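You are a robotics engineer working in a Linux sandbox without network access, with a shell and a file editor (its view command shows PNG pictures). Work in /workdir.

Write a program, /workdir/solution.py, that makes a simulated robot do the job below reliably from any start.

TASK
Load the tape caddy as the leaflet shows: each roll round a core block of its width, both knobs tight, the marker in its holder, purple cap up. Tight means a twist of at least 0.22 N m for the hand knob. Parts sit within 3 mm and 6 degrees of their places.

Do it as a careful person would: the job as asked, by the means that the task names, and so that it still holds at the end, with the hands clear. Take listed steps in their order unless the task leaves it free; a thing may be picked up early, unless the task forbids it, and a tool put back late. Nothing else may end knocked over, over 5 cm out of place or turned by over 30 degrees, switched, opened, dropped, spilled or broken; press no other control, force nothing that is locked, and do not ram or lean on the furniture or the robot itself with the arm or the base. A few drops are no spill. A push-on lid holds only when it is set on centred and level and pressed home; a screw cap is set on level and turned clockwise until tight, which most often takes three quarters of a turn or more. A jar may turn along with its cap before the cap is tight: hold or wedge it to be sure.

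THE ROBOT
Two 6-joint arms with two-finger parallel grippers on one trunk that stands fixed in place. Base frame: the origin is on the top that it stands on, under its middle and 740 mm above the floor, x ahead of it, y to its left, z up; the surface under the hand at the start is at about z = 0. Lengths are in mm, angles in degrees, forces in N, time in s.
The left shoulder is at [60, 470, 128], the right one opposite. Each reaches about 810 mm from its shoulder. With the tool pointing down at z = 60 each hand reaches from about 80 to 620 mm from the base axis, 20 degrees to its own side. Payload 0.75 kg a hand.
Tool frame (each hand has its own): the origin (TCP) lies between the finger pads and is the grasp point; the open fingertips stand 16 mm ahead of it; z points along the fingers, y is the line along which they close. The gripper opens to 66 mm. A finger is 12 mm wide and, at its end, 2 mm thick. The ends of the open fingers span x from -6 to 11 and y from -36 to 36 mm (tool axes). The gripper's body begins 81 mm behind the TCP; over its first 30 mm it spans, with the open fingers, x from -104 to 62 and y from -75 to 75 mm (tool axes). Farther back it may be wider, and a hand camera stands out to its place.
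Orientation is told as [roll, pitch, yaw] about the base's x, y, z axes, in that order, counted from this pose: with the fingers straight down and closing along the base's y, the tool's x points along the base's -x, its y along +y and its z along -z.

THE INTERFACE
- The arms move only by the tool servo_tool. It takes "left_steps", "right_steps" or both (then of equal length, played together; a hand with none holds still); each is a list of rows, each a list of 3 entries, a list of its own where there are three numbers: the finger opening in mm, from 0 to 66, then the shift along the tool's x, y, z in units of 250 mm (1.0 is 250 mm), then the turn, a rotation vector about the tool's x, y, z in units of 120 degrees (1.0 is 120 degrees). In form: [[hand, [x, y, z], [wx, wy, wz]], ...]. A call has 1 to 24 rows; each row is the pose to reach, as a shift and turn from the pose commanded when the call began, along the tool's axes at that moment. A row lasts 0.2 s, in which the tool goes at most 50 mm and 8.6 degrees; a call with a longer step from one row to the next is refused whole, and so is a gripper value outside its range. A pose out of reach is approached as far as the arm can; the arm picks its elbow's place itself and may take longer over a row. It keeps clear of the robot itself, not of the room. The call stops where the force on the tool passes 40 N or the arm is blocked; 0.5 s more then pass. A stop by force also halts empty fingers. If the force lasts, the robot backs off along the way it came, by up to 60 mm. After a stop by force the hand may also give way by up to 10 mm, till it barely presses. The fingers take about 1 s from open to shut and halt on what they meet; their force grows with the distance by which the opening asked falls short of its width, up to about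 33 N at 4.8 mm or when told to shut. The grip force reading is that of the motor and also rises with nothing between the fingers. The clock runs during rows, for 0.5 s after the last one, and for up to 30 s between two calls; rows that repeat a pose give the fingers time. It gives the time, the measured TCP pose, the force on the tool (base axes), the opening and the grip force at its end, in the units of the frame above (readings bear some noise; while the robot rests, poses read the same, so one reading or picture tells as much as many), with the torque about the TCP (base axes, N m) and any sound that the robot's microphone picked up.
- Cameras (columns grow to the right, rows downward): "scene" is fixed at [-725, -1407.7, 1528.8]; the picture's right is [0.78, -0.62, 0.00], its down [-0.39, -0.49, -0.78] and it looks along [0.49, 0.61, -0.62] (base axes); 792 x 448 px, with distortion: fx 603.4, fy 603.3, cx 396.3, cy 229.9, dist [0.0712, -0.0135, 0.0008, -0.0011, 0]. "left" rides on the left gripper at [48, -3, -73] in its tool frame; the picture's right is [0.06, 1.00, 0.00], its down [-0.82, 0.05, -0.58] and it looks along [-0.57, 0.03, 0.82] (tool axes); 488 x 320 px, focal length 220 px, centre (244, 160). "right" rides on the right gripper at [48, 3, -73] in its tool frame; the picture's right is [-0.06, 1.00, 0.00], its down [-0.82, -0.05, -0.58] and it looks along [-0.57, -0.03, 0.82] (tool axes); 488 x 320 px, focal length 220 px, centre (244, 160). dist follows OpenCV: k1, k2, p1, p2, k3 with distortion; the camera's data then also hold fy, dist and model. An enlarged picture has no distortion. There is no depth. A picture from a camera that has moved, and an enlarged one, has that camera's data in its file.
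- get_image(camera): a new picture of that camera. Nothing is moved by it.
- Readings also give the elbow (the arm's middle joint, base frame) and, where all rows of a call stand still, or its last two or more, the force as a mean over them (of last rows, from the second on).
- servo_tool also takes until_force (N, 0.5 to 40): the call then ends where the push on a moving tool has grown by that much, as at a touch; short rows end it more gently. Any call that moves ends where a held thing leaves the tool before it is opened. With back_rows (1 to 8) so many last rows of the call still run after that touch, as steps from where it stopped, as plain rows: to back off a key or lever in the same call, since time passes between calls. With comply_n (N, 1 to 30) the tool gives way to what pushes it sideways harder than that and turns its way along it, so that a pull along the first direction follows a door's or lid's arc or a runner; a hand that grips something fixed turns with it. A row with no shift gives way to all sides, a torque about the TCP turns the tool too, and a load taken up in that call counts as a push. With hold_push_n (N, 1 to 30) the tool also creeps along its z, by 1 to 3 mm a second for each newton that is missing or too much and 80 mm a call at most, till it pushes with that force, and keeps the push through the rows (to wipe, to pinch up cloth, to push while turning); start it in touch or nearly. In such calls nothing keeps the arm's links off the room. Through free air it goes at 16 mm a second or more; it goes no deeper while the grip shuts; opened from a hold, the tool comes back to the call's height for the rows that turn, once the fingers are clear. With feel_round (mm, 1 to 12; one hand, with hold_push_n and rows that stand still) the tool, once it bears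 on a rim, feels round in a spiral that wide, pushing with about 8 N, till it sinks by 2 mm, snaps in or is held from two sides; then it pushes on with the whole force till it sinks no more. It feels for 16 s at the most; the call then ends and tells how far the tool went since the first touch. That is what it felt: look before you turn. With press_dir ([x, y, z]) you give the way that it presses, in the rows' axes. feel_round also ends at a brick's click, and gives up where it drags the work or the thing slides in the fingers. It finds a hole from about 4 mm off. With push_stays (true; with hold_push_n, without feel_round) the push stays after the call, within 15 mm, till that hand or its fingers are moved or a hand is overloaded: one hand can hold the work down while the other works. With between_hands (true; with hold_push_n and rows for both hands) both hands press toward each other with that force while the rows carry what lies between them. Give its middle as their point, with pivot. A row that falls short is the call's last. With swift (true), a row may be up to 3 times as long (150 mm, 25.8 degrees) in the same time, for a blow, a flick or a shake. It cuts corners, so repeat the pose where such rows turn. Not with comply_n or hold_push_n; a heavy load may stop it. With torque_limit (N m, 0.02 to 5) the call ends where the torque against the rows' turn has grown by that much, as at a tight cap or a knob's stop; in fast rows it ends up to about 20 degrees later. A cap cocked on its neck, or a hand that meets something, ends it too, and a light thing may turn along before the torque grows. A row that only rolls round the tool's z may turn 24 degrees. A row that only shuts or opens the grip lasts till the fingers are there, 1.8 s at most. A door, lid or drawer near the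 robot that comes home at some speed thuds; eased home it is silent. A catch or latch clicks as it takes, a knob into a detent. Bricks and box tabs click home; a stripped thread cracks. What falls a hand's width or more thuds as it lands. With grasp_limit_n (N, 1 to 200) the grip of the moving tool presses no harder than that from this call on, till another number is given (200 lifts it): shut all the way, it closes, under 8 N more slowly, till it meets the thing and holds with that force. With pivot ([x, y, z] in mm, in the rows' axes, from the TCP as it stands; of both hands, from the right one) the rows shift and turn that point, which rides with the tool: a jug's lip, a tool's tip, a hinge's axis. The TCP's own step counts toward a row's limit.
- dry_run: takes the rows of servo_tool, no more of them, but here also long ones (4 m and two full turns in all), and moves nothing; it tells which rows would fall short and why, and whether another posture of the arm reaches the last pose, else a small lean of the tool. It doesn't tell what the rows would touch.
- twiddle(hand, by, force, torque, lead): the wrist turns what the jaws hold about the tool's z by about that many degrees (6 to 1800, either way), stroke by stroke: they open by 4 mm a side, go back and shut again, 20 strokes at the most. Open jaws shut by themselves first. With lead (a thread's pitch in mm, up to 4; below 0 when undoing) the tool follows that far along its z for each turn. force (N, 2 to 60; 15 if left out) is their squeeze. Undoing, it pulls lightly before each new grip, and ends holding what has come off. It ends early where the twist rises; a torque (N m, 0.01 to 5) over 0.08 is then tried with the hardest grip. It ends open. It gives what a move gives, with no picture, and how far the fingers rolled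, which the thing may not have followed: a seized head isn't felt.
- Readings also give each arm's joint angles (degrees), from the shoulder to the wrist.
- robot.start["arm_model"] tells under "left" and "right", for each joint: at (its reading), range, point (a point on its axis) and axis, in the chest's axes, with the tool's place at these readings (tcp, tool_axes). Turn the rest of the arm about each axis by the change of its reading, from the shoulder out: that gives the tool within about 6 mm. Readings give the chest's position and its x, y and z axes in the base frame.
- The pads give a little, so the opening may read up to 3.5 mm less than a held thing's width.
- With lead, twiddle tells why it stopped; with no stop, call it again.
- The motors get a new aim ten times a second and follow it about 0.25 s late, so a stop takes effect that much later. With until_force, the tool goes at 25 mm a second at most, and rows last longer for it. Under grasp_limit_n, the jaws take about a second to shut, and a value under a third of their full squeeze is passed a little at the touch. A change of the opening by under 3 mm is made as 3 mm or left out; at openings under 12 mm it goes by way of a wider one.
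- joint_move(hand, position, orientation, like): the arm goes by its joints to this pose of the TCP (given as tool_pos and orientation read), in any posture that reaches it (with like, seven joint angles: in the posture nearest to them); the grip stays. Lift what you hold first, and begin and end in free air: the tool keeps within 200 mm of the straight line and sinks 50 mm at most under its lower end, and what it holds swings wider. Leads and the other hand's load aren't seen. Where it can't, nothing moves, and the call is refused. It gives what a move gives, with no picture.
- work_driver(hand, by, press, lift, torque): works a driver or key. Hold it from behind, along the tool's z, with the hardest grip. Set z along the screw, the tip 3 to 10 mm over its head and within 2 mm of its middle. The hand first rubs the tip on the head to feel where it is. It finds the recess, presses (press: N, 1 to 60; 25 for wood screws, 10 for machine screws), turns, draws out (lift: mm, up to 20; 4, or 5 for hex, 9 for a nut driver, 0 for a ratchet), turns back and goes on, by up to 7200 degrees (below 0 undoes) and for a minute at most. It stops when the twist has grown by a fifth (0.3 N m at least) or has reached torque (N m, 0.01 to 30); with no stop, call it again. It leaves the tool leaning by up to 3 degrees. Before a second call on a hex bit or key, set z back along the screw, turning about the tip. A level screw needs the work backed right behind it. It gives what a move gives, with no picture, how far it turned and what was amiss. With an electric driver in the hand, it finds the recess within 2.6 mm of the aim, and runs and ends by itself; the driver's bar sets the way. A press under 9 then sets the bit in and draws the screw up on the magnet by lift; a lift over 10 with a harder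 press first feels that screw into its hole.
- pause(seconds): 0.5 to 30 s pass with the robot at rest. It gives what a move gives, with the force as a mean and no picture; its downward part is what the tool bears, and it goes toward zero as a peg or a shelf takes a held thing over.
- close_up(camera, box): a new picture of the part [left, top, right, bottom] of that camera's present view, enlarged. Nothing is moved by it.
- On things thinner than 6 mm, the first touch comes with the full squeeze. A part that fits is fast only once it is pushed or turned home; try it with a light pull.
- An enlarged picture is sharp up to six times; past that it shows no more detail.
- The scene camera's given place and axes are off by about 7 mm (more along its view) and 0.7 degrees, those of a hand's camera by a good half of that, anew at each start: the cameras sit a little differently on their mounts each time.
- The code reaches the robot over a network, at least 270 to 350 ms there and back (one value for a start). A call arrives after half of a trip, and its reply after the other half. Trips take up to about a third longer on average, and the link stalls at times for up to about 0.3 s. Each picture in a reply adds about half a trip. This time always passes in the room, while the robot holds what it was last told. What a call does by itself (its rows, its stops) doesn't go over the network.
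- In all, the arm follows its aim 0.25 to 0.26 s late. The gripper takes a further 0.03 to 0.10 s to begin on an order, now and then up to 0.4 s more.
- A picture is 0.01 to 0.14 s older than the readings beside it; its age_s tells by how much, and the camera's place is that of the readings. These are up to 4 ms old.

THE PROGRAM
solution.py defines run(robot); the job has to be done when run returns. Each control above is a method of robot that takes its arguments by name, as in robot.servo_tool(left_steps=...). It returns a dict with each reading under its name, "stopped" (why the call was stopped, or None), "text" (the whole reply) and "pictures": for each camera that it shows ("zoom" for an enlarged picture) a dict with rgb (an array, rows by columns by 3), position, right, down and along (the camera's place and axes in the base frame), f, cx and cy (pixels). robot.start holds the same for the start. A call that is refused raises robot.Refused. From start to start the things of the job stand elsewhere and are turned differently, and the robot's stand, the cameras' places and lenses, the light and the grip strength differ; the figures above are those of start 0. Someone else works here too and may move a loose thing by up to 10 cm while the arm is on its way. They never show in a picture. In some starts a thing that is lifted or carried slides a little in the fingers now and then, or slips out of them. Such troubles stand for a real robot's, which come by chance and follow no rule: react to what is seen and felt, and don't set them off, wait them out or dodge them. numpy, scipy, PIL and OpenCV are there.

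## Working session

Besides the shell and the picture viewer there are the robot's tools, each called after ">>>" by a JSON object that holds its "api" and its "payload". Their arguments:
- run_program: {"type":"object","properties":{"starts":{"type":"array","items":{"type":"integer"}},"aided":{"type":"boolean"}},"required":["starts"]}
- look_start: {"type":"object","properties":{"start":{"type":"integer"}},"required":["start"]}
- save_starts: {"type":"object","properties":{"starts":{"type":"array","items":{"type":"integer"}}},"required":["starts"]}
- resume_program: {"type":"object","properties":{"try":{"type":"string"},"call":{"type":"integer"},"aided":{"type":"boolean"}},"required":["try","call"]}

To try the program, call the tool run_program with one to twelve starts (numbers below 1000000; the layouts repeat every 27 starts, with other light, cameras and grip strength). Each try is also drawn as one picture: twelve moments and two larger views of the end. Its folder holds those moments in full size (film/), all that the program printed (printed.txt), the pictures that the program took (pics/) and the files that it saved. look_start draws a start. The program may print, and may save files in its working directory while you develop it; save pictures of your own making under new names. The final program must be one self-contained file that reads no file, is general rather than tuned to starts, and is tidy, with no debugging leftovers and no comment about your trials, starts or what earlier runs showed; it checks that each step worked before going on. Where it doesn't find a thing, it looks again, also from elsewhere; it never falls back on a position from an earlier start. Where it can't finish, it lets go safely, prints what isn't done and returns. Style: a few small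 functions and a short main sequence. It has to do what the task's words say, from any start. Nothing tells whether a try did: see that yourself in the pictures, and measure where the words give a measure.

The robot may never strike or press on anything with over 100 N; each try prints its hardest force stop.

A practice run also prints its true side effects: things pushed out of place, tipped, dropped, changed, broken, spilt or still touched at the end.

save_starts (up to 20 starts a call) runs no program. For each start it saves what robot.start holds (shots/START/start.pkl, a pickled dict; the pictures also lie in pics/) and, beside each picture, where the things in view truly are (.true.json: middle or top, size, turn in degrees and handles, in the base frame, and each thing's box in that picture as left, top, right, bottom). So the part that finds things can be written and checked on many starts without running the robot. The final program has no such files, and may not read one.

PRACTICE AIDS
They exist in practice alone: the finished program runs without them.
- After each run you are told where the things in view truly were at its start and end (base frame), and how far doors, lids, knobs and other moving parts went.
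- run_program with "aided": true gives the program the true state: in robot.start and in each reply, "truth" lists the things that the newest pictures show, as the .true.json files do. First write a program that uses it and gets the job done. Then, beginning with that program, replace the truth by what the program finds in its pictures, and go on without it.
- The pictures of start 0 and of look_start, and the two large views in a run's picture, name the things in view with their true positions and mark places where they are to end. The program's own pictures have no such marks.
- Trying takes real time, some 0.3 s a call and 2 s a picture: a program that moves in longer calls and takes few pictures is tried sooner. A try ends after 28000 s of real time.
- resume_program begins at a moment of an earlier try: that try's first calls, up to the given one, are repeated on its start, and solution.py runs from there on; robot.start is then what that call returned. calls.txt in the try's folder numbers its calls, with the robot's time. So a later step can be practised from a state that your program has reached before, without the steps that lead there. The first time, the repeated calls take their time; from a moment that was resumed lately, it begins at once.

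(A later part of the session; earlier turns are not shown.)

```bash
cd /workdir; cat src/d_search.py src/e_arm.py src/f_calib.py
```

```text
# ---------------------------------------------------------------- finding things

def likeness(colours, reference):
    """1 for the reference's tint, falling to 0 for other tints, whatever the brightness."""
    tint = [np.asarray(c) / (np.max(c, axis=-1, keepdims=True) + 1) for c in (colours, reference)]
    return np.exp(-((tint[0] - tint[1]) ** 2).sum(-1) / 0.25 ** 2)


def face_points(shape):
    """Points on the top face of a shape."""
    rim = trace(shape.outline, shape.top)[0]
    rim = rim[::max(1, len(rim) // 24)]
    return rim * [0.9, 0.9, 1] if shape in ROLLS else rim * [0.7, 0.7, 1]


def plan_maps(views, grid, colour, cell):
    """Over a grid of points: edge strength in eight directions, and likeness to a colour."""
    maps, count = np.zeros((9,) + grid.shape[:2], np.float32), np.full(grid.shape[:2], 0.5, np.float32)
    for view in views:
        near = np.abs(grid[..., :2] - view.camera[:2, 3]).max(2) < 1.3 * view.camera[2, 3] + 30
        if min(near.any(0).sum(), near.any(1).sum()) < 4:
            continue
        box = tuple(slice(index.min(), index.max() + 1) for index in np.nonzero(near))
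        coarse = grid[box][::2, ::2]
        seen = view.shows(coarse.reshape(-1, 3)).reshape(coarse.shape[:2])
        seen = cv2.resize(seen.astype(np.uint8), grid[box].shape[1::-1], interpolation=cv2.INTER_NEAREST) > 0
        plan = cv2.GaussianBlur(view.sample(view.project(grid[box])[0]), (0, 0), 0.8)
        dx, dy = (slope[seen].T for slope in np.gradient(plan, axis=(0, 1)))
        slopes = np.array([((dx * np.cos(a) + dy * np.sin(a)) ** 2).sum(0) for a in np.arange(8) * np.pi / 8])
        slopes /= np.maximum(slopes.max(0), (0.02 * cell * (plan[seen].mean(1) + 40)) ** 2)
        maps[:, box[0], box[1]][:, seen] += np.vstack([slopes - np.roll(slopes, 4, axis=0), likeness(plan[seen], colour)])
        count[box] += seen
    return maps / count


def candidates(views, shape, area, level, count):
    """The likeliest poses of a shape within area (x and y from, to), where level(points) is the surface's height."""
    cell, radius = 4.0 if shape.radius > 100 else 2.0, shape.radius
    pad = int(radius / cell) + 2
    axes = [np.arange(low - pad * cell, high + pad * cell, cell) for low, high in (area[:2], area[2:])]
    grid = np.stack(np.meshgrid(*axes, [0.0], indexing="ij"), -1)[:, :, 0]
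    grid[..., 2] = level(grid) + shape.top
    maps, grid = plan_maps(views, grid, shape.colour, cell), grid[pad:-pad, pad:-pad]
    on_top, face = np.flatnonzero(np.abs(shape.points[:, 2] - shape.top) < 1.5), face_points(shape)
    on_top, size = on_top[::max(1, len(on_top) // 70)], grid.shape[:2]
    best, best_yaw = np.full(size, -9.0), np.zeros(size)
    for yaw in np.arange(0, shape.period or 1, 1.5 * cell / radius / DEG) - shape.period / 2:
        T, score = pose(yaw=yaw), np.zeros(size, np.float32)
        steps = apply(T, shape.steps[on_top])
        directions = np.round(np.arctan2(steps[:, 0], -steps[:, 1]) / np.pi * 8).astype(int) % 8
        for layers, points, weight in ((directions, shape.points[on_top], 1.0), ([8] * len(face), face, 0.6)):
            for layer, (i, j) in zip(layers, np.round(apply(T, points)[:, :2] / cell).astype(int) + pad):
                score += maps[layer, i:i + size[0], j:j + size[1]] * np.float32(weight / len(points))
        best_yaw[score > best] = yaw
        best = np.maximum(best, score)
    found = []
    for _ in range(count):
        at = np.unravel_index(best.argmax(), size)
        found.append(pose(*grid[at][:2], grid[at][2] - shape.top, best_yaw[at]))
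        best[np.linalg.norm(grid[..., :2] - grid[at][:2], axis=2) < 20] = -9
    return found


def face_colour(views, part, others):
    """The median colour of the part's top face, or None where no view shows it."""
    points = apply(part.pose, face_points(part.shape))
    colours = [view.sample(view.project(points)[0][None])[0][view.shows(points, others)] for view in views]
    return np.median(np.vstack(colours), axis=0) if sum(map(len, colours)) >= 6 else None



def rating(part, views, others):
    """Fit a standing part to the views and tell how well its edges and its colour agree with them."""
    match = fit(part, views, others, spread(6, 0.3, 0.05, 10), (7, 4, 2.5, 1.5, 1))
    colour = face_colour(views, part, others)
    return 0.0 if colour is None else match * likeness(colour, part.shape.colour) ** 0.25


def best_fit(part, views, others, prior, starts):
    """Fit the part from the first start, or from another one that matches clearly better."""
    tries = [Part(part.shape, T) for T in starts]
    matches = [fit(probe, views, others, prior) for probe in tries]
    best = np.argmax(matches) if max(matches) > matches[0] + 0.04 else 0
    part.pose = tries[best].pose
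    return matches[best]

# ---------------------------------------------------------------- the arms

OPEN = 66.0
JOINTS = [0, 1, 3, 4, 5, 6]
OFFSETS, SAG, MOUNT = slice(0, 6), slice(6, 8), slice(8, 14)
ERROR_SPREAD = np.r_[np.full(6, 2 * DEG), 0.5 * DEG, 0.5 * DEG, spread(3, 3, 0.4, 0.4)]


class Link:
    """The robot's controls, with the latest readings kept."""

    def __init__(self, robot):
        self.robot, self.state = robot, robot.start

    def call(self, control, **arguments):
        try:
            reply = getattr(self.robot, control)(**arguments)
        except self.robot.Refused as refusal:
            raise Trouble(f"{control} was refused: {refusal}") from refusal
        if "left_tool_pos" in reply:
            self.state = reply
        return reply


class Arm:
    def __init__(self, link, name):
        self.link, self.name = link, name
        self.side = 1 if name == "left" else -1
        self.model = link.robot.start["arm_model"][name]
        self.chest = np.array(link.robot.start["chest position"])
        self.errors = np.zeros(14)  # joint offsets, sag of shoulder and elbow, camera mount
        self.doubt = 6.0            # how far the fingers may be from where the camera expects them
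        self.asked_gap, self.held, self.grip = OPEN, None, None

    def read(self, key):
        return self.link.state[f"{self.name}_{key}"]

    def joints(self):
        return np.array(self.read("joint angles"))[JOINTS]

    def gap(self):
        return self.read("finger_gap")

    def read_tool(self):
        return pose(*self.read("tool_pos"), *self.read("orientation")[::-1]) @ DOWN

    def chain(self, joints):
        """A point on each joint's axis, the axes and the tool's pose at these joint angles."""
        T, points, axes = pose(*self.chest), [], []
        for j, angle in zip(JOINTS, joints):
            point, axis = np.array(self.model["point"][j]), np.array(self.model["axis"][j])
            points.append(apply(T, point))
            axes.append(T[:3, :3] @ axis)
            T = T @ turn_about(point, axis, (angle - self.model["at"][j]) * DEG)
        tool = pose(*self.model["tcp"])
        tool[:3, :3] = np.array(self.model["tool_axes"]).T
        return np.array(points), np.array(axes), T @ tool

    def error_angles(self, points, axes):
        """How each joint's true angle depends on the offsets and the sag."""
        table = np.eye(6, 8)
        for k, j in enumerate((1, 2)):
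            table[j, 6 + k] = np.cross(points[4] - points[j], [0, 0, -1]) @ axes[j] / 500
        return table

    def bend(self, joints):
        """The motion that takes a pose as read to the true one."""
        points, axes, _ = self.chain(joints)
        T = np.eye(4)
        for point, axis, angle in zip(points, axes, self.error_angles(points, axes) @ self.errors[:8]):
            T = T @ turn_about(point, axis, angle)
        return T

    def tool(self):
        return self.bend(self.joints()) @ self.read_tool()

    def from_shoulder(self, T):
        return (T[:3, 3] - self.chest - self.model["point"][0])[:2]

    def bearing(self, T):
        return np.arctan2(*self.from_shoulder(T)[::-1]) / DEG

    def look(self):
        return View(self, self.link.call("get_image", camera=self.name)["pictures"][self.name])

    def rates(self, joints):
        """The tool's twist for a turn of each joint by one radian."""
        points, axes, tool = self.chain(joints)
        return np.vstack([np.cross(axes, tool[:3, 3] - points).T, axes.T])

    def rows(self, poses):
        """The rows that lead through these true poses."""
        joints, read, rows = self.joints(), self.read_tool(), []
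        remainder, scale = inv(self.chain(joints)[2]) @ read, spread(1, 1, 0.3, 0.3)
        for T in poses:
            miss = twist_to(self.bend(joints) @ self.chain(joints)[2] @ remainder, T) / scale
            rates = self.rates(joints) / scale[:, None]
            joints = joints + np.linalg.solve(rates.T @ rates + 200 * np.eye(6), rates.T @ miss) / DEG
            twist = twist_to(np.eye(4), inv(self.bend(joints) @ read) @ T) / spread(250, 250, 120, 120)
            rows.append([self.asked_gap, *twist.round(6).reshape(2, 3).tolist()])
        return {f"{self.name}_steps": rows}

    def command(self, control, **arguments):
        reply = self.link.call(control, **arguments)
        if self.held:
            self.held.pose = self.tool() @ self.grip
        if reply["stopped"]: note("stopped", self.name, reply["stopped"][:110].replace("the force on the tool changed by as much as was asked; the commanded pose now lies","TOUCH"), self.tool()[:3, 3], self.read("ft_force"))  #DBG
        return reply

    def follow(self, poses, **options):
        """Gives why the arm was stopped on its way through the poses, or None."""
        return self.command("servo_tool", **self.rows(poses), **options)["stopped"]

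    def jaws(self, gap):
        self.asked_gap = float(np.clip(gap, 0, OPEN))
        self.follow([self.tool()] * 2)

    def roll(self, angle, rows, **options):
        """Turn the hand about its own axis, clockwise as it looks; True if the torque limit ended the turn."""
        steps = [[self.asked_gap, [0, 0, 0], [0, 0, angle * (k + 1) / rows / 120]] for k in range(rows)]
        return "torque" in (self.command("servo_tool", **{f"{self.name}_steps": steps}, **options)["stopped"] or "")

    def path(self, start, goal, step=40.0, turn=7.6):
        """Poses on the straight way to goal; the wrist turns the way round that its joint allows."""
        first, last = (wrapped(yaw_of(T @ DOWN) + 40 * self.side) for T in (start, goal))
        rest = twist_to(start, nudged(goal, np.r_[0, 0, 0, 0, 0, (first - last) * DEG]))
        angle = np.hypot(last - first, np.linalg.norm(rest[3:]) / DEG)
        count = int(max(np.linalg.norm(rest[:3]) / step, angle / turn)) + 1
        return [nudged(nudged(start, t * rest), np.r_[0, 0, 0, 0, 0, t * (last - first) * DEG])
                for t in np.arange(1, count + 1) / count]

    def glide(self, poses):
        if stopped := self.follow(poses):
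            raise Trouble(f"the {self.name} arm was stopped: {stopped}")

    def move(self, goal, step=40.0):
        while len(poses := self.path(self.tool(), goal, step)) > 23:
            self.glide(poses[:20])
            if np.linalg.norm(twist_to(self.tool(), poses[19]) / spread(60, 60, 20, 20)) > 1:
                raise Trouble(f"the {self.name} arm fell short")
        self.glide(poses + poses[-1:])

    def rise(self, height):
        self.move(raised(self.tool(), height), step=15)

    def feel(self, goal, within=1.5):
        """Go slowly down to goal, but not on past a second touch; gives how far above it the hand then is."""
        touches = 0
        for _ in range(4):
            start = self.tool()
            step = max(4.0, np.linalg.norm(twist_to(start, goal)[:3]) / 22)
            stopped = self.follow(self.path(start, goal, step), until_force=11 + 4 * touches)
            touches += bool(stopped) or self.read("ft_force")[2] > 7
            short = self.tool()[2, 3] - goal[2, 3]
            note("feel", twist_to(self.tool(), goal) / spread(1, 1, 1, 1), self.read("ft_force"))  #DBG
            if touches == 2 or short < within + 3 * touches:
                break
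        if self.read("ft_force")[2] > 7:
            self.rise(5)
        return short

    def settle(self, goal, within=0.7, tries=8):
        """Come to goal with every joint moving as it will on the way down, so that friction is taken up."""
        rates = self.rates(self.joints())
        sinking = np.linalg.lstsq(rates, [0, 0, -1, 0, 0, 0], rcond=None)[0] / DEG
        back = -rates @ (np.where(sinking < -0.02, -1, 1) * [0.6, 2.2, 1.8, 1.0, 1.3, 1.0] * DEG)
        back[2] = max(back[2], 18)
        for attempt in range(tries):
            error = twist_to(self.tool(), goal if attempt else raised(goal, 14))
            if attempt > 1: note("  settle", error / spread(1, 1, 1, 1))  #DBG
            if attempt > 1 and (np.abs(error) < spread(within, 2.5, 0.6, 0.5 * within + 0.1)).all():
                break
            aim = nudged(self.tool(), error * (1 if attempt < 3 else 0.7))
            way = self.path(self.tool(), nudged(aim, back * 0.7))
            self.glide(way + [nudged(aim, back * k) for k in (1, 1, 0.7, 0.4, 0.2, 0, 0)])

    def reaches(self, goal):
        return "fall short" not in self.link.call("dry_run", **self.rows(self.path(self.tool(), goal, 100, 20)))["text"]

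# ---------------------------------------------------------------- calibration

CADDY_AREA = (270, 510, -120, 120)


def camera_rates(view, origin):
    """The camera's twist about origin for a change in each of its arm's errors."""
    points, axes, _ = view.arm.chain(view.joints)
    joints = np.vstack([np.cross(axes, origin - points).T, axes.T]) @ view.arm.error_angles(points, axes)
    tool = view.tool[:3, :3]
    mount = np.block([[tool, np.cross(tool.T, origin - view.camera[:3, 3]).T], [np.zeros((3, 3)), tool]])
    return np.hstack([joints, mount])


def adjust(arms, views, parts, evidence):
    """One least-squares step for the arms' errors and the places of parts that stand level."""
    first = {arm: 14 * k for k, arm in enumerate(arms)}
    first.update({part: 14 * len(arms) + 3 * k for k, part in enumerate(parts)})
    stiffness = np.r_[np.tile(ERROR_SPREAD, len(arms)), np.tile([100, 100, 0.2], len(parts))] ** -2.0
    H = np.diag(stiffness)
    g = -stiffness * np.concatenate([arm.errors for arm in arms] + [np.zeros(3 * len(parts))])
    level = np.eye(6)[:, [0, 1, 5]]
    for view in views:
        for part in parts:
            h, pull = evidence(view, part)
            rates = np.hstack([-camera_rates(view, part.pose[:3, 3]), level])
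            at = np.r_[first[view.arm] + np.arange(14), first[part] + np.arange(3)]
            H[np.ix_(at, at)] += rates.T @ h @ rates
            g[at] += rates.T @ pull
    step = np.linalg.solve(H, g)
    for arm in arms:
        arm.errors = arm.errors + step[first[arm]:][:14]
    for part in parts:
        part.pose = nudged(part.pose, level @ step[first[part]:][:3])
    for view in views:
        view.update()


def refine(arms, views, parts, reaches):
    """Adjust the arms' errors and the parts' places to the edges in all views."""
    for reach in reaches:
        adjust(arms, views, parts, lambda view, part: softened(view, part, *edge_evidence(view, part, parts, reach)[:2]))


def caddy_as_seen(view):
    """The caddy's pose in the camera's frame, from this picture alone, or None."""
    tries = [Part(CADDY, T) for T in candidates([view], CADDY, CADDY_AREA, lambda grid: 0, 4)]
    matches = [fit(part, [view], [], spread(30, 20, 5, 8), (25, 18, 12, 8, 5, 3, 2, 1.5, 1)) for part in tries]
    return inv(view.camera) @ tries[np.argmax(matches)].pose if max(matches) > 0.7 else None


def calibrate(arms, views):
    """Find the caddy and the arms' errors together; None if too few views show it."""
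    sights = {view: T for view in views if (T := caddy_as_seen(view)) is not None}
    if min(sum(view.arm is arm for view in sights) for arm in arms) < 3:
        return None
    seen = [view.camera @ T for view, T in sights.items()]
    caddy = Part(CADDY, pose(*np.median([T[:2, 3] for T in seen], axis=0), 0, np.median([yaw_of(T) for T in seen])))

    def evidence(view, part):
        miss, sigma = twist_to(part.pose, view.camera @ sights[view]), spread(1.5, 1.5, 0.7, 0.4)
        h = np.diag(sigma ** -2.0) / (1 + ((miss / sigma) ** 2).sum() / 20)
        return h, h @ miss

    for _ in range(8):
        adjust(arms, list(sights), [caddy], evidence)
    for view in views:
        view.update()
    refine(arms, views, [caddy], (6, 4, 2.5, 1.5, 1, 1))
    for arm in arms:
        arm.doubt = 2.0
    return caddy
```

```bash
cd /workdir; cat src/g_scene.py src/h_handle.py
```

```text
# ---------------------------------------------------------------- the scene

# Poses to look from: x, distance to the arm's own side, z, yaw toward the middle, pitch.
CADDY_LOOKS = np.array([(250, 90, 250, 0, 0), (330, 150, 240, 70, 0), (390, 100, 210, 90, 0), (390, 70, 200, 125, 0),
                        (380, 160, 220, 90, -20), (350, 50, 200, 45, 0), (270, 10, 190, -10, 0), (240, 40, 210, 20, 15)])
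TABLE_LOOKS = np.array([(200, 130, 250, -10, 0), (215, 275, 260, 0, 12), (320, 290, 280, 0, 0), (430, 330, 230, 0, 0),
                        (340, 310, 260, -85, 0), (310, 400, 260, 100, 0), (330, 300, 260, 165, 0)])
ELSEWHERE = (15, 10, 12, 20, 0)
REST = (280, 350, 260, 45, 0)
TABLE = (60, 620, -580, 580)
LOOSE = [THICK] * 3 + [THIN] * 2 + list(ROLLS) + [YOKE, KNOB, KNOB, MARKER]
HAND = (((-15, -75, -111), (15, 75, -81)), ((25, -22, -111), (62, 22, -62)),
        ((-104, -22, -135), (-60, 22, -95)), ((-35, -35, -230), (35, 35, -111)))


def posture(arm, x, y, z, yaw, pitch):
    return pose(x, arm.side * y, z, -arm.side * yaw, pitch) @ DOWN


def hand_hulls(gap):
    boxes = [np.vstack([np.c_[-np.eye(3), low], np.c_[np.eye(3), np.negative(high)]]) for low, high in HAND]
    return finger_hulls(gap, 0) + boxes


def overlap(a, b):
    """Do two parts claim the same room?"""
    points = apply(inv(a.pose) @ b.pose, b.shape.cloud * [1, 1, 0] + [0, 0, 12])
    return ((points @ a.shape.hulls[0][:, :3].T + a.shape.hulls[0][:, 3]).max(1) < -3).any()


class Scene:
    """Both arms and all that they have seen."""

    def __init__(self, robot):
        link = Link(robot)
        self.arms = self.left, self.right = Arm(link, "left"), Arm(link, "right")
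        self.caddy, self.parts, self.loaded = None, [], []

    def partner(self, arm):
        return self.left if arm is self.right else self.right

    def others(self, part):
        return [other for other in self.parts if other is not part]

    def level(self, points):
        """The height of what a part would stand on."""
        height = np.zeros(points.shape[:-1])
        for part in self.parts:
            if part.shape in (TRAY, CADDY):
                over = (np.abs(apply(inv(part.pose), points)[..., :2]) < part.shape.outline[0]).all(-1)
                height[over] = TRAY_FLOOR if part.shape is TRAY else PLATE_TOP
        return height

    def clearance(self, arm, tools, gap, ignored=None):
        """The least distance of the hand, and of what it holds, from everything else at these poses."""
        cloud = np.vstack([apply(part.pose, part.shape.cloud) for part in self.parts if part not in (arm.held, ignored)])
        bodies = [(np.eye(4), hull) for hull in hand_hulls(gap)]
        bodies += [(arm.grip, hull) for hull in arm.held.shape.hulls] if arm.held else []
        return min((apply(inv(tool @ frame), cloud) @ hull[:, :3].T + hull[:, 3]).max(1).min()
                   for tool in tools for frame, hull in bodies)

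    def travel(self, arm, goal):
        """Rise as far as needed, cross over and come down to goal."""
        start = arm.tool()
        lowest = max(start[2, 3], goal[2, 3])
        for height in np.arange(lowest, max(lowest + 1, 330), 8):
            ends = [raised(T, height - T[2, 3]) for T in (start, goal)]
            if not self.parts or self.clearance(arm, ends[:1] + arm.path(*ends, 20), arm.asked_gap) > 18:
                break
        for waypoint in (*ends, goal):
            if np.linalg.norm(twist_to(arm.tool(), waypoint) / spread(12, 10, 3, 3)) > 1:
                arm.move(waypoint)

    def rest(self, arm):
        """Take the arm back to its own side."""
        if arm.side * arm.tool()[1, 3] < REST[1] - 80:
            self.travel(arm, posture(arm, *REST))

    def tour(self, arm, looks):
        self.rest(self.partner(arm))
        self.travel(arm, posture(arm, *looks[0]))
        views = [arm.look()]
        for look in looks[1:]:
            arm.move(posture(arm, *look))
            views.append(arm.look())
        return views

    def look_again(self, looks):
        """New pictures by both arms, from other poses than at first."""
        return self.tour(self.right, looks + ELSEWHERE) + self.tour(self.left, looks + ELSEWHERE)

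    def look_at(self, arm, T, turn):
        """A picture of the place T from above, with the hand turned by so much from the arm's bearing."""
        self.rest(self.partner(arm))
        lean = np.clip((340 - np.linalg.norm(arm.from_shoulder(T))) / 4, 0, 35)  # keeps the elbow off the wall
        self.travel(arm, pose(*T[:2, 3], 0, arm.bearing(T), lean) @ pose(yaw=turn) @ pose(-60, 0, 220) @ DOWN)
        return arm.look()

    def find(self, shapes, views, area, others, guesses=()):
        """Those of the shapes that the views show standing within area, clear of the other parts."""
        tries = [Part(shape, T) for shape in dict.fromkeys(shapes)
                 for T in [*guesses, *candidates(views, shape, area, self.level, shapes.count(shape) + 3)]]
        ratings = {part: rating(part, views, others) for part in tries}
        found, solid = [], [other for other in others if other.shape not in (TRAY, CADDY)]
        for part in sorted(tries, key=ratings.get, reverse=True):
            wanted = sum(other.shape is part.shape for other in found) < shapes.count(part.shape)
            if wanted and ratings[part] > 0.45 and not any(overlap(part, b) or overlap(b, part) for b in solid + found):
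                found.append(part)
                note("found", part.shape.name, part.pose[:3, 3], yaw_of(part.pose), ratings[part], face_colour(views, part, others))  #DBG
        return found

    def missing(self):
        shapes = [part.shape for part in self.parts]
        return [shape for shape in dict.fromkeys(LOOSE) for _ in range(LOOSE.count(shape) - shapes.count(shape))]

    def survey(self):
        """Calibrate on the caddy, then find the trays and every loose part."""
        tours = {arm: self.tour(arm, np.vstack([CADDY_LOOKS, TABLE_LOOKS])) for arm in (self.right, self.left)}
        near = [view for tour in tours.values() for view in tour[:len(CADDY_LOOKS)]]
        self.caddy = calibrate(self.arms, near) or calibrate(self.arms, near + self.look_again(CADDY_LOOKS))
        if not self.caddy:
            raise Trouble("the caddy was not found")
        self.parts, views = [self.caddy], tours[self.right] + tours[self.left]
        for view in views:
            view.update()
        for arm, tour in tours.items():
            area = (230, 530, 300 * arm.side - 120, 300 * arm.side + 120)
            self.parts.append(Part(TRAY, candidates(tour, TRAY, area, lambda grid: 0, 1)[0]))
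            rating(self.parts[-1], tour, self.parts)
        self.parts += self.find(LOOSE, views, TABLE, self.parts)
        refine(self.arms, views, [part for part in self.parts if part.shape not in (TRAY, MARKER)], (3, 2, 1.5, 1))
        for arm in self.arms: note(arm.name, arm.errors[:8] / DEG, arm.errors[8:11], arm.errors[11:] / DEG)  #DBG
        note("caddy", self.caddy.pose[:3, 3], yaw_of(self.caddy.pose))  #DBG
        if self.missing():
            self.parts += self.find(self.missing(), self.look_again(TABLE_LOOKS), TABLE, self.parts)
        if self.missing():
            raise Trouble("not found: " + ", ".join(shape.name for shape in self.missing()))

    def search(self, arm, part):
        """Look for a part round its last place, then all over the table."""
        (x, y), shapes = part.pose[:2, 3], [part.shape]
        others = [other for other in self.others(part) if other not in self.loaded or other.shape is part.shape]
        guesses = [part.pose @ pose(yaw=yaw) for yaw in range(0, part.shape.period or 1, 15)]
        views = [self.look_at(arm, part.pose, turn) for turn in (0, 50, -50)]
        found = (self.find(shapes, views, (x - 130, x + 130, y - 130, y + 130), others, guesses)
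                 or self.find(shapes, self.look_again(np.vstack([CADDY_LOOKS[:3], TABLE_LOOKS])), TABLE, others))
        if not found:
            raise Trouble(f"the {part.shape.name} was not found standing anywhere")
        part.pose = found[0].pose

    def confirm(self, arm, part, needed):
        """Look at a standing part again and tell whether it is still there; if not, search for it."""
        probe, view = Part(part.shape, part.pose), arm.look()
        match = rating(probe, [view], self.others(part))
        show(view, [probe], "confirm")  #DBG
        note("confirm", part.shape.name, match, twist_to(part.pose, probe.pose) / spread(1, 1, 1, 1))  #DBG
        if match > needed:
            part.pose = probe.pose
        else:
            self.search(arm, part)
        return match > needed

    def move_caddy(self, where):
        motion = where @ inv(self.caddy.pose)
        for part in [self.caddy] + self.loaded:
            part.pose = motion @ part.pose

    def caddy_in(self, view):
        """The caddy's pose as this view shows it, or None if it isn't there."""
        probe = Part(CADDY, self.caddy.pose)
        match = fit(probe, [view], self.others(self.caddy), spread(2, 0.1, 0.02, 1))
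        note("caddy_in", match, twist_to(self.caddy.pose, probe.pose) / spread(1, 1, 1, 1))  #DBG
        if match < 0.5:
            show(view, [probe], "caddy")  #DBG
            return None
        if np.linalg.norm(twist_to(self.caddy.pose, probe.pose) / spread(2, 2, 1, 1)) > 1:
            self.move_caddy(probe.pose)
        return probe.pose

    def search_caddy(self, arm):
        """Find the caddy anew with an empty hand."""
        views = self.tour(arm, CADDY_LOOKS[:4] + ELSEWHERE)
        tries = [Part(CADDY, T) for T in [self.caddy.pose, *candidates(views, CADDY, CADDY_AREA, lambda grid: 0, 3)]]
        matches = [fit(probe, views, [], spread(8, 0.1, 0.02, 5), (10, 6, 4, 2.5, 1.5, 1)) for probe in tries]
        note("search_caddy", np.array(matches))  #DBG
        self.move_caddy(tries[np.argmax(matches)].pose)


# ---------------------------------------------------------------- handling

# How each kind of part is held: width between the fingers, depth of the fingertips, lean of the hand.
GRASPS = {THICK: (34, 20, 20), THIN: (34, 15, 20), YOKE: (32, 10, 15), KNOB: (32, 14, 0), MARKER: (19, 24, 15),
          **{shape: (shape.radius - 38, 17, 26 if shape is GREEN else 20) for shape in ROLLS}}
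SPOTS = ((205, 0), (195, 50), (195, -50), (175, 0), (190, 100), (190, -100))


def holds(shape, arm, lean):
    """Poses of the tool in a part's frame; a roll is taken by its wall."""
    width, bite, _ = GRASPS[shape]
    along = {YOKE: -38, KNOB: 0}.get(shape, PAD_X)
    aside = -arm.side * (shape.radius - width / 2) if shape in ROLLS else 0
    pads = pose(along, aside, shape.top - bite / 2, pitch=-lean) @ DOWN @ pose(z=bite / 2 - 16)
    return [pose(yaw=yaw) @ pads for yaw in np.arange(22.5 if shape is KNOB else 0, 360, shape.period or 15)]


def best_hold(scene, arm, part, leans, gap):
    """The hold in reach that has most room and turns the wrist least, or None."""
    def cost(hold):
        tool = part.pose @ hold
        room = scene.clearance(arm, [tool, tool @ pose(z=-30)], gap, part)
        return np.inf if room < 1 else abs(wrapped(yaw_of(tool @ DOWN) - arm.bearing(tool))) - 25 * min(room, 8)

    for lean in leans:
        for hold in sorted(holds(part.shape, arm, lean), key=cost)[:8]:
            if cost(hold) < np.inf and arm.reaches(part.pose @ hold) and arm.reaches(part.pose @ hold @ pose(z=-50)):
                return hold
    return None


def gripping(arm, part):
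    return abs(arm.gap() + 1 - GRASPS[part.shape][0]) < 5


def regard(scene, arm):
    """Measure how the part lies in the hand; gives the picture."""
    view, part = arm.look(), arm.held
    slips = [pose()] + [pose(*(way * axis)) for way in (-3, 3) for axis in np.eye(3)] + [pose(pitch=-7), pose(pitch=7)]
    for _ in range(4):
        starts = [view.tool @ slip @ inv(view.tool) @ part.pose for slip in slips]
        match = best_fit(part, [view], scene.others(part), spread(4, 4, 4, 4), starts)
        if match > 0.78:
            break
    note("regard", part.shape.name, match, twist_to(arm.grip, inv(view.tool) @ part.pose) / spread(1, 1, 1, 1), arm.gap())  #DBG
    show(view, [part], "regard")  #DBG
    if match < 0.62 or not gripping(arm, part):
        raise Trouble(f"the {part.shape.name} does not lie in the hand as it should")
    arm.grip = inv(view.tool) @ part.pose
    return view


def approach(scene, arm, part, leans):
    """Bring the open hand over the part, watching that it stays put; gives the tool's pose on it, or None."""
    gap = GRASPS[part.shape][0] + 20
    for needed in (0.55, 0.45, 0.4, 0.4):
        scene.rest(scene.partner(arm))
        hold = best_hold(scene, arm, part, leans, gap)
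        if hold is None:
            return None
        note("pick", arm.name, part.shape.name, (part.pose @ hold)[:3, 3], yaw_of(part.pose @ hold @ DOWN))  #DBG
        arm.asked_gap = OPEN
        scene.travel(arm, part.pose @ hold @ pose(z=-85))
        if scene.confirm(arm, part, needed):
            arm.asked_gap = gap
            arm.move(part.pose @ hold @ pose(z=-36), step=20)
            if scene.confirm(arm, part, needed):
                return part.pose @ hold
    raise Trouble(f"the {part.shape.name} could not be made out")


def pick(scene, arm, part, leans):
    """Take the part up; False if this arm has no hold on it."""
    tool = approach(scene, arm, part, leans)
    if tool is None:
        return False
    if arm.feel(tool @ pose(z=-9), within=4) > 9 or arm.feel(tool) > 6:
        raise Trouble(f"the fingers met something on their way to the {part.shape.name}")
    arm.jaws(0)
    note("gap", arm.gap(), arm.read("grip_force"))  #DBG
    if not gripping(arm, part):
        raise Trouble(f"the fingers missed the {part.shape.name}")
    arm.held, arm.grip = part, inv(arm.tool()) @ part.pose
    arm.rise(105 if part.shape is MARKER else 45)
    regard(scene, arm)
    return True


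def tool_for(arm, place, heading):
    """The tool's pose that brings the held part to place, with the hand turned about to heading."""
    turn, period = wrapped(heading - yaw_of(place @ inv(arm.grip) @ DOWN)), arm.held.shape.period
    return place @ pose(yaw=turn - wrapped(turn, period) if period else turn) @ inv(arm.grip)


def release(arm, by):
    arm.held = None
    arm.jaws(arm.gap() + by)
    arm.move(raised(arm.tool(), 30), step=10)


def set_down(scene, arm):
    """Put the held part on a free spot of the table that both arms reach."""
    part = arm.held
    scene.rest(scene.partner(arm))
    goals = [tool_for(arm, pose(x, y, 0, 90), -90 * arm.side) for x, y in SPOTS]
    for goal in sorted(goals, key=lambda goal: -min(scene.clearance(arm, [goal], OPEN), 25)):
        scene.travel(arm, raised(goal, 60))
        arm.move(raised(goal, 25), step=15)
        if arm.feel(raised(goal, -3), within=4.5) < 12:
            part.pose = pose(*part.pose[:2, 3], 0, yaw_of(part.pose))
            release(arm, 16)
            return
    raise Trouble(f"there is no free spot for the {part.shape.name}")


def fetch(scene, arm, part):
    """Get the part into this arm's hand, by way of the table if the arm can't take it as it stands."""
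    for _ in range(3):
        for giver in scene.arms:
            if giver.held and giver is not arm:
                set_down(scene, giver)
        if arm.held or arm.side * part.pose[1, 3] > -110 and pick(scene, arm, part, [GRASPS[part.shape][2]]):
            return
        nearer = scene.left if part.pose[1, 3] > 0 else scene.right
        giver = next((hand for hand in (nearer, scene.partner(nearer)) if pick(scene, hand, part, [0, 20, -20, 35])), None)
        if giver is None:
            break
        set_down(scene, giver)
    raise Trouble(f"the {part.shape.name} is out of reach")


def line_up(scene, arm, spot, heading, entry):
    """Bring the held part to rest at the height entry over its spot on the caddy; gives the tool's pose on that spot."""
    hover = entry + 22 if arm.held.shape is MARKER else max(entry + 22, STUD_TOP + 20 - spot[2, 3])
    scene.rest(scene.partner(arm))
    scene.travel(arm, raised(tool_for(arm, scene.caddy.pose @ spot, heading), hover))
    caddy = scene.caddy_in(regard(scene, arm))
    if caddy is None:
        scene.search_caddy(scene.partner(arm))
        raise Trouble("the caddy was not where it had been")
    if hover > entry + 30:
        arm.move(raised(tool_for(arm, caddy @ spot, heading), entry + 20), step=25)
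        regard(scene, arm)
    goal = tool_for(arm, caddy @ spot, heading)
    snap(scene, "before settle")  #DBG
    arm.settle(raised(goal, entry))
    snap(scene, "settled")  #DBG
    return goal


def seated(scene, arm, part, spot):
    """Look at a part that has been let go, if need be from several sides, and tell whether it sits on its spot."""
    views = [arm.look()]
    for turn in (0, 50, None):
        caddy = scene.caddy_in(views[-1])
        place = (scene.caddy.pose if caddy is None else caddy) @ spot
        part.pose = place
        match = fit(part, views, scene.parts, spread(2, 5, 2, 5))
        miss = twist_to(place, part.pose)
        show(views[-1], [part, scene.caddy], "placed")  #DBG
        note("placed", part.shape.name, match, miss / spread(1, 1, 1, 1))  #DBG
        if match > 0.6 and (np.abs(miss) < spread(4, 6, 4, 5)).all():
            return True
        if turn is not None:
            views.append(scene.look_at(arm, place, turn))
    return False


def insert(scene, arm, part, spot):
    """Lower a part onto its rod or studs, round its block or into its holder."""
    fetch(scene, arm, part)
    if part.shape is MARKER:
        heading, mouth = arm.bearing(scene.caddy.pose @ spot), HOLDER_TOP
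    else:
        heading = yaw_of(scene.caddy.pose) - 90 * arm.side
        mouth = spot[2, 3] + part.shape.top if part.shape in ROLLS else STUD_TOP
    goal = line_up(scene, arm, spot, heading, mouth + 7 - spot[2, 3])
    palm_room = goal[2, 3] + 81 / -goal[2, 2] - STUD_TOP
    early = max(-3, 4 - palm_room) if part.shape in (THICK, THIN) else -3
    if arm.feel(raised(goal, early), within=4.5) > 14:
        arm.look()  #DBG
        raise Trouble(f"the {part.shape.name} did not go down")
    snap(scene, "lowered")  #DBG
    release(arm, 11)
    arm.move(raised(arm.tool(), max(STUD_TOP + 40 - arm.tool()[2, 3], 20)), step=25)
    if not seated(scene, arm, part, spot):
        raise Trouble(f"the {part.shape.name} does not sit in its place")


# ---------------------------------------------------------------- the knobs

TWIST = 0.3       # N m
KNOB_HOLD = 24.5  # height of the hand over the knob's foot


def start_thread(scene, arm, knob, spot):
    """Set the held knob on its stud and give it a first turn under a light push."""
    heading = arm.bearing(scene.caddy.pose @ spot) + 145
    spot = pose(*spot[:2, 3], STUD_TOP, heading + 22.5 - yaw_of(scene.caddy.pose))
    arm.move(raised(line_up(scene, arm, spot, heading, 6), -8), step=3)
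    height, track = knob.pose[2, 3], []
    for _ in range(3):
        arm.roll(101, 10, torque_limit=TWIST)
        track.append(knob.pose[:3, 3])
    wander = np.linalg.norm((track - np.mean(track, axis=0))[:, :2], axis=1).max()
    note("thread", height - knob.pose[2, 3], wander, np.ravel(track - (scene.caddy.pose @ spot)[:3, 3]))  #DBG
    if height - knob.pose[2, 3] < 0.35 or wander > 1.4:
        arm.roll(-((heading + 22 - yaw_of(arm.tool() @ DOWN)) % 360), 16)
        raise Trouble("the knob's thread did not take")


def regrip(arm, knob):
    """Let go of the knob, wind the wrist back by whole lobes, look at the knob and take it again."""
    arm.held = None
    arm.jaws(58)
    back = 45 * round((135 - wrapped(yaw_of(arm.tool() @ DOWN) - arm.bearing(knob.pose))) / 45)
    arm.rise(20)
    arm.roll(-back, abs(back) // 22 + 1)
    arm.move(raised(arm.tool(), -20), step=5)
    heading, view = yaw_of(arm.tool() @ DOWN), arm.look()
    starts = [pose(*knob.pose[:3, 3], heading + yaw) for yaw in (22.5, 7.5, 37.5)]
    match = best_fit(knob, [view], [], spread(1.5, 3, 0.1, 8), starts)
    show(view, [knob], "knob")  #DBG
    note("knob", match, knob.pose[:3, 3], (inv(view.tool) @ knob.pose)[:3, 3])  #DBG
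    if match < 0.6:
        raise Trouble("the knob is not on its stud")
    hold = pose(*knob.pose[:2, 3], knob.pose[2, 3] + KNOB_HOLD, heading + wrapped(yaw_of(knob.pose) + 22.5 - heading, 45)) @ DOWN
    if (np.abs(twist_to(arm.tool(), hold)) > spread(2.5, 3.5, 3, 10)).any():
        arm.settle(hold, within=1.3)
    arm.jaws(0)


def fasten(scene, arm, knob, spot):
    """Screw a knob down until it stands on the yoke and twice withstands the twist."""
    if arm.held or np.linalg.norm((inv(scene.caddy.pose @ spot) @ knob.pose)[:3, 3] / [5, 5, 12]) > 1:
        fetch(scene, arm, knob)
        start_thread(scene, arm, knob, spot)
    else:
        over = pose(*knob.pose[:3, 3], arm.bearing(knob.pose) + 135) @ DOWN
        arm.asked_gap = OPEN
        scene.travel(arm, raised(over, 60))
        arm.settle(raised(over, KNOB_HOLD), within=2)
    for _ in range(14):
        regrip(arm, knob)
        snap(scene, "regripped")  #DBG
        tight = arm.roll(225, 24, torque_limit=TWIST) and arm.roll(24, 12, torque_limit=TWIST)
        if tight and knob.pose[2, 3] < YOKE_TOP + 3.5:
            note("tight", knob.pose[2, 3], [t["centre"] for t in arm.link.robot.log[-1][2].get("truth", []) if "knob" in t["name"]])  #DBG
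            release(arm, 24)
            return
    raise Trouble("the knob did not get tight")
```

```bash
cd /workdir; cat src/i_job.py; cat dev/dbg.py dev/build.py dev/off.py dev/e12.py
```

```text
# ---------------------------------------------------------------- the job

LEFT_ROD, RIGHT_ROD = (ROD_X, ROD_Y), (ROD_X, -ROD_Y)
# The leaflet's steps: the part, its place on the caddy and its height over the plate.
LEAFLET = ((THICK, LEFT_ROD, 0), (THIN, RIGHT_ROD, 0), (BLUE, LEFT_ROD, 0), (GREEN, RIGHT_ROD, 0),
           (THICK, LEFT_ROD, 50), (THICK, RIGHT_ROD, 25), (RED, LEFT_ROD, 50), (ORANGE, RIGHT_ROD, 25),
           (THIN, RIGHT_ROD, 75), (YELLOW, RIGHT_ROD, 75), (YOKE, (ROD_X, 0), SHOULDER_TOP - PLATE_TOP),
           (KNOB, LEFT_ROD, YOKE_TOP - PLATE_TOP), (KNOB, RIGHT_ROD, YOKE_TOP - PLATE_TOP), (MARKER, (HOLDER_X, 0), 0))
# Where the aim is put at each attempt, from the measured place.
AIMS = ((0, 0), (0, 0), (1.3, 0), (-1.3, 0), (0, 1.3), (0, -1.3))


def recover(scene, part):
    """Get the hand clear after a mishap, and find the part again unless it is still well held."""
    arm = min(scene.arms, key=lambda arm: (not arm.held, np.linalg.norm(twist_to(arm.tool(), part.pose)[:3])))
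    if arm.held and gripping(arm, part):
        arm.rise(30)
        try:
            regard(scene, arm)
            return
        except Trouble:
            set_down(scene, arm)
    else:
        release(arm, 12)
    scene.search(arm, part)


def load(scene, shape, point, height):
    """Carry out one step of the leaflet, trying again where something goes wrong."""
    arm = scene.left if point[1] > 0 else scene.right
    loose = [part for part in scene.parts if part.shape is shape and part not in scene.loaded]
    part = min(loose, key=lambda part: arm.side * part.pose[0, 3])
    for aim in AIMS:
        try:
            (fasten if shape is KNOB else insert)(scene, arm, part, pose(*np.add(point, aim), PLATE_TOP + height, 90))
            scene.loaded.append(part)
            return
        except Trouble as trouble:
            print(f"Trying again: {trouble}")
            note("TROUBLE", trouble)  #DBG
            snap(scene, "trouble")  #DBG
            recover(scene, part)
    raise Trouble(f"the {shape.name} could not be put in its place")


def withdraw(scene):
    """Put down what is still held and take both hands clear."""
    for arm in sorted(scene.arms, key=lambda arm: not arm.held):
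        try:
            if arm.held:
                set_down(scene, arm)
            scene.rest(arm)
        except Trouble as trouble:
            print(f"The {arm.name} hand is not clear: {trouble}")


def run(robot):
    scene = Scene(robot)
    try:
        scene.survey()
        for step in LEAFLET:
            snap(scene, f"step {len(scene.loaded)}")  #DBG
            load(scene, *step)
        print("The caddy is loaded.")
    except Trouble as trouble:
        left = ", ".join(shape.name for shape, _, _ in LEAFLET[len(scene.loaded):])
        print(f"Not finished: {trouble}. Not in place: {left}.")
        note("GAVE UP", trouble)  #DBG
    withdraw(scene)
# ---- dev only
import pickle, time, traceback
_out=[]; _link=[None]
def note(*a):
    with np.printoptions(precision=2,suppress=True,linewidth=200):
        _out.append(f"[{_link[0].n if _link[0] else 0} {_link[0].t if _link[0] else 0:.0f}] "+' '.join(f'{x:.2f}' if isinstance(x,float) else str(x) for x in a))
class Log:
    def __init__(s,robot):
        s.r=robot; s.log=[]; s.Refused=robot.Refused; s.start=robot.start; s.n=0; s.t=0; s.add('start',{},robot.start); _link[0]=s; s.snaps={}
    def add(s,n,k,r):
        d={a:b for a,b in r.items() if a not in('pictures',)}
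        d['pictures']={c:{a:b for a,b in p.items() if a!='rgb'} for c,p in r.get('pictures',{}).items()}
        s.log.append((n,k,d)); s.elbow=max(vars(s).get('elbow',0),r.get('left_elbow',[0,0,0])[1]); s.t=r.get('t',s.t)
    def __getattr__(s,n):
        def f(**k):
            r=getattr(s.r,n)(**k); s.n+=1; s.add(n,k,r); return r
        return f
def dev_wrap(fn):
    def run(robot):
        rb=Log(robot)
        try: fn(rb)
        except Exception: note(traceback.format_exc()); print(traceback.format_exc()[-600:])
        finally:
            note('max elbow y',rb.elbow)
            pickle.dump(rb.log,open('log.pkl','wb')); pickle.dump(rb.snaps,open('snaps.pkl','wb')); open('out.txt','w').write('\n'.join(_out)+'\n')
    return run
SHAPES={s.name:s for s in LOOSE+[CADDY,TRAY]}
def snap(scene,label):
    L=_link[0]; P=scene.parts
    L.snaps[L.n]=dict(label=label,parts=[(p.shape.name,p.pose.copy()) for p in P],loaded=[P.index(p) for p in scene.loaded],extra={k:v for k,v in vars(scene).items() if isinstance(v,(int,float,str))},
        arms=[dict(errors=a.errors.copy(),asked_gap=a.asked_gap,grip=a.grip,held=P.index(a.held) if a.held else None,model=a.model,chest=a.chest) for a in scene.arms])
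    note('SNAP',label)
def restore(robot,run,n):
    s=pickle.load(open(f'/workdir/runs/{run}/snaps.pkl','rb'))[n]
    robot.start=dict(robot.start); robot.start['arm_model']={h:a['model'] for h,a in zip(('left','right'),s['arms'])}; robot.start.setdefault('chest position',s['arms'][0]['chest'])
    robot.log[0][2]['arm_model']=robot.start['arm_model']; robot.n=n; robot.first=n
    scene=Scene(robot); scene.parts=[Part(SHAPES[k],T) for k,T in s['parts']]; scene.caddy=scene.parts[0]; scene.loaded=[scene.parts[i] for i in s['loaded']] if 'loaded' in s else [p for p in scene.parts[3:] if np.linalg.norm(p.pose[:2,3]-scene.caddy.pose[:2,3])<100]
    for a,d in zip(scene.arms,s['arms']):
        a.errors,a.asked_gap,a.grip,a.doubt=d['errors'],d['asked_gap'],d['grip'],2.0; a.held=None if d['held'] is None else scene.parts[d['held']]
    return scene
def show(view,parts,label):
    import os; os.makedirs('ov',exist_ok=True); k=2
    pickle.dump(dict(image=view.image.round().astype(np.uint8),camera=view.camera,tool=view.tool,gap=view.gap,focal=view.focal,centre=view.centre,fingers=view.fingers,parts=[(p.shape.name,p.pose) for p in parts]),open(f'ov/{_link[0].n:04d}_{label}.pkl','wb'))
    im=cv2.resize(np.clip(view.image[:,:,::-1],0,255).astype(np.uint8),None,fx=k,fy=k,interpolation=cv2.INTER_CUBIC)
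    for p in parts:
        X=apply(p.pose,p.shape.edges(apply(inv(p.pose),view.camera[:3,3]))[0]); X=X[view.shows(X,parts)]
        for u in view.project(X)[0]: cv2.circle(im,(int((u[0]+.5)*k),int((u[1]+.5)*k)),1,(255,0,255),-1)
    cv2.imwrite(f'ov/{_link[0].n:04d}_{label}.jpg',im)
def brief(r): return ' | '.join(l for l in r['text'].split('\n') if not l.startswith(('left_','chest','right_')))
def go_on(scene):
    try:
        for step in LEAFLET[len(scene.loaded):]:
            snap(scene,f"step {len(scene.loaded)}"); load(scene,*step)
    except Trouble as t: note('GAVE UP',t); print(t)
    withdraw(scene)
# build.py [final | experiment.py]
import sys,glob
src=''.join(open(f).read() for f in sorted(glob.glob('/workdir/src/*.py')))
if sys.argv[1:]==['final']:
    src=''.join(l for l in src.splitlines(True) if '#DBG' not in l)
else:
    src+=open('/workdir/dev/dbg.py').read()+''.join(open(f).read() for f in sys.argv[1:])+'\nrun=dev_wrap(run)\n'
compile(src,'solution.py','exec'); open('/workdir/solution.py','w').write(src.rstrip()+'\n')
# offline helpers: rebuild Views from logged runs
import sys,os,glob,json,pickle,types
import numpy as np, cv2
sys.path.insert(0,'/workdir/dev'); from mont import mont
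np.set_printoptions(precision=2,suppress=True,linewidth=190)
def load(parts=None):
    m=types.ModuleType('sol'); src=''.join(open(f).read() for f in sorted(glob.glob('/workdir/src/*.py')))
    m.note=lambda *a:None; open('/workdir/tmp/_sol.py','w').write(src); exec(compile(src,'/workdir/tmp/_sol.py','exec'),m.__dict__); return m
def loadpic(path):
    d=json.load(open(path[:-4]+'.json')); d={k:(np.array(v) if isinstance(v,list) else v) for k,v in d.items()}
    d['rgb']=cv2.imread(path)[:,:,::-1].copy(); return d
class Fake:
    def __init__(s,start): s.start=start; s.last=start; s.Refused=Exception
def views(S,run):
    log=pickle.load(open(run+'/log.pkl','rb')); fs=[f for f in sorted(glob.glob(run+'/pics/*.png'),key=lambda f:int(os.path.basename(f).split('_')[0])) if '/000_' not in f]
    link=S.Link(Fake(log[0][2])); arms={h:S.Arm(link,h) for h in('left','right')}; out=[];k=0
    for i,(n,kw,r) in enumerate(log):
        if 'left_tool_pos' in r: link.state=r
        if n in('get_image','close_up'):
            if kw['camera']!='scene':
                v=S.View(arms[kw['camera']],loadpic(fs[k])); v.file=fs[k]; v.i=i; v.truth=r.get('truth'); out.append(v)
            k+=1
    return log,arms,out
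def draw(S,v,parts,k=2,col=(0,255,0),fingers=False):
    im=cv2.resize(np.clip(v.image[:,:,::-1],0,255).astype(np.uint8),None,fx=k,fy=k,interpolation=cv2.INTER_CUBIC)
    for p in parts:
        X=S.apply(p.pose,p.shape.edges(S.apply(S.inv(p.pose),v.camera[:3,3]))[0]); X=X[v.shows(X,parts)]
        for u in v.project(X)[0]: cv2.circle(im,(int((u[0]+.5)*k),int((u[1]+.5)*k)),1,col,-1)
    if fingers:
        for s in(-1,1):
            for xs in(-1,1):
                for ys in(0,1):
                    u=v.project(S.apply(v.tool,[(xs*h,s*(v.gap/2+ys*t),z) for z,h,t in S.FINGER]))[0]
                    cv2.polylines(im,[np.clip((u+.5)*k,-3000,3000).astype(np.int32)],False,(0,255,255),1)
    return im
def ov(S,path):
    d=pickle.load(open(path,'rb')); v=S.View.__new__(S.View); vars(v).update(d); v.image=d['image'].astype(np.float32)
    sh={s.name:s for s in S.LOOSE+[S.CADDY,S.TRAY]}
    return v,[S.Part(sh[n],T) for n,T in d['parts']]
def tr(scene,arm,label,name):
    r=arm.link.robot.get_image(camera=arm.name); T={t['name']:t for t in r['truth']}
    c=[t for t in r['truth'] if 'caddy' in t['name']]; b=[t for t in r['truth'] if name in t['name']]
    note(label,[(t['name'],t.get('centre'),{k:v for k,v in t.items() if k not in('name','centre','box','size','handles')}) for t in c+b],arm.tool()[:3,3],arm.gap())
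def run(robot):
    scene=restore(robot,'019_start3',157); arm=scene.left; part=arm.held
    spot=pose(*LEFT_ROD,PLATE_TOP,90)
    tr(scene,arm,'settled','blue'); v=arm.look(); show(v,[part,scene.caddy],'a')
    note('believed',part.pose[:3,3],tilt_of(part.pose),(scene.caddy.pose@spot)[:3,3],arm.grip[:3,3])
    goal=raised(arm.tool(),PLATE_TOP-part.pose[2,3])
    arm.feel(raised(goal,20)); tr(scene,arm,'mid','blue'); note(part.pose[:3,3])
    arm.feel(raised(goal,-3),within=4.5); tr(scene,arm,'down','blue'); note(part.pose[:3,3])
    regard(scene,arm); note(part.pose[:3,3])
    arm.held=None; arm.jaws(arm.gap()+11); tr(scene,arm,'open','blue')
    for k in range(3):
        arm.move(raised(arm.tool(),10),step=10); tr(scene,arm,'up','blue')
    arm.move(raised(arm.tool(),90),step=25); tr(scene,arm,'clear','blue')
    seated(scene,arm,part,spot); note(part.pose[:3,3])
```

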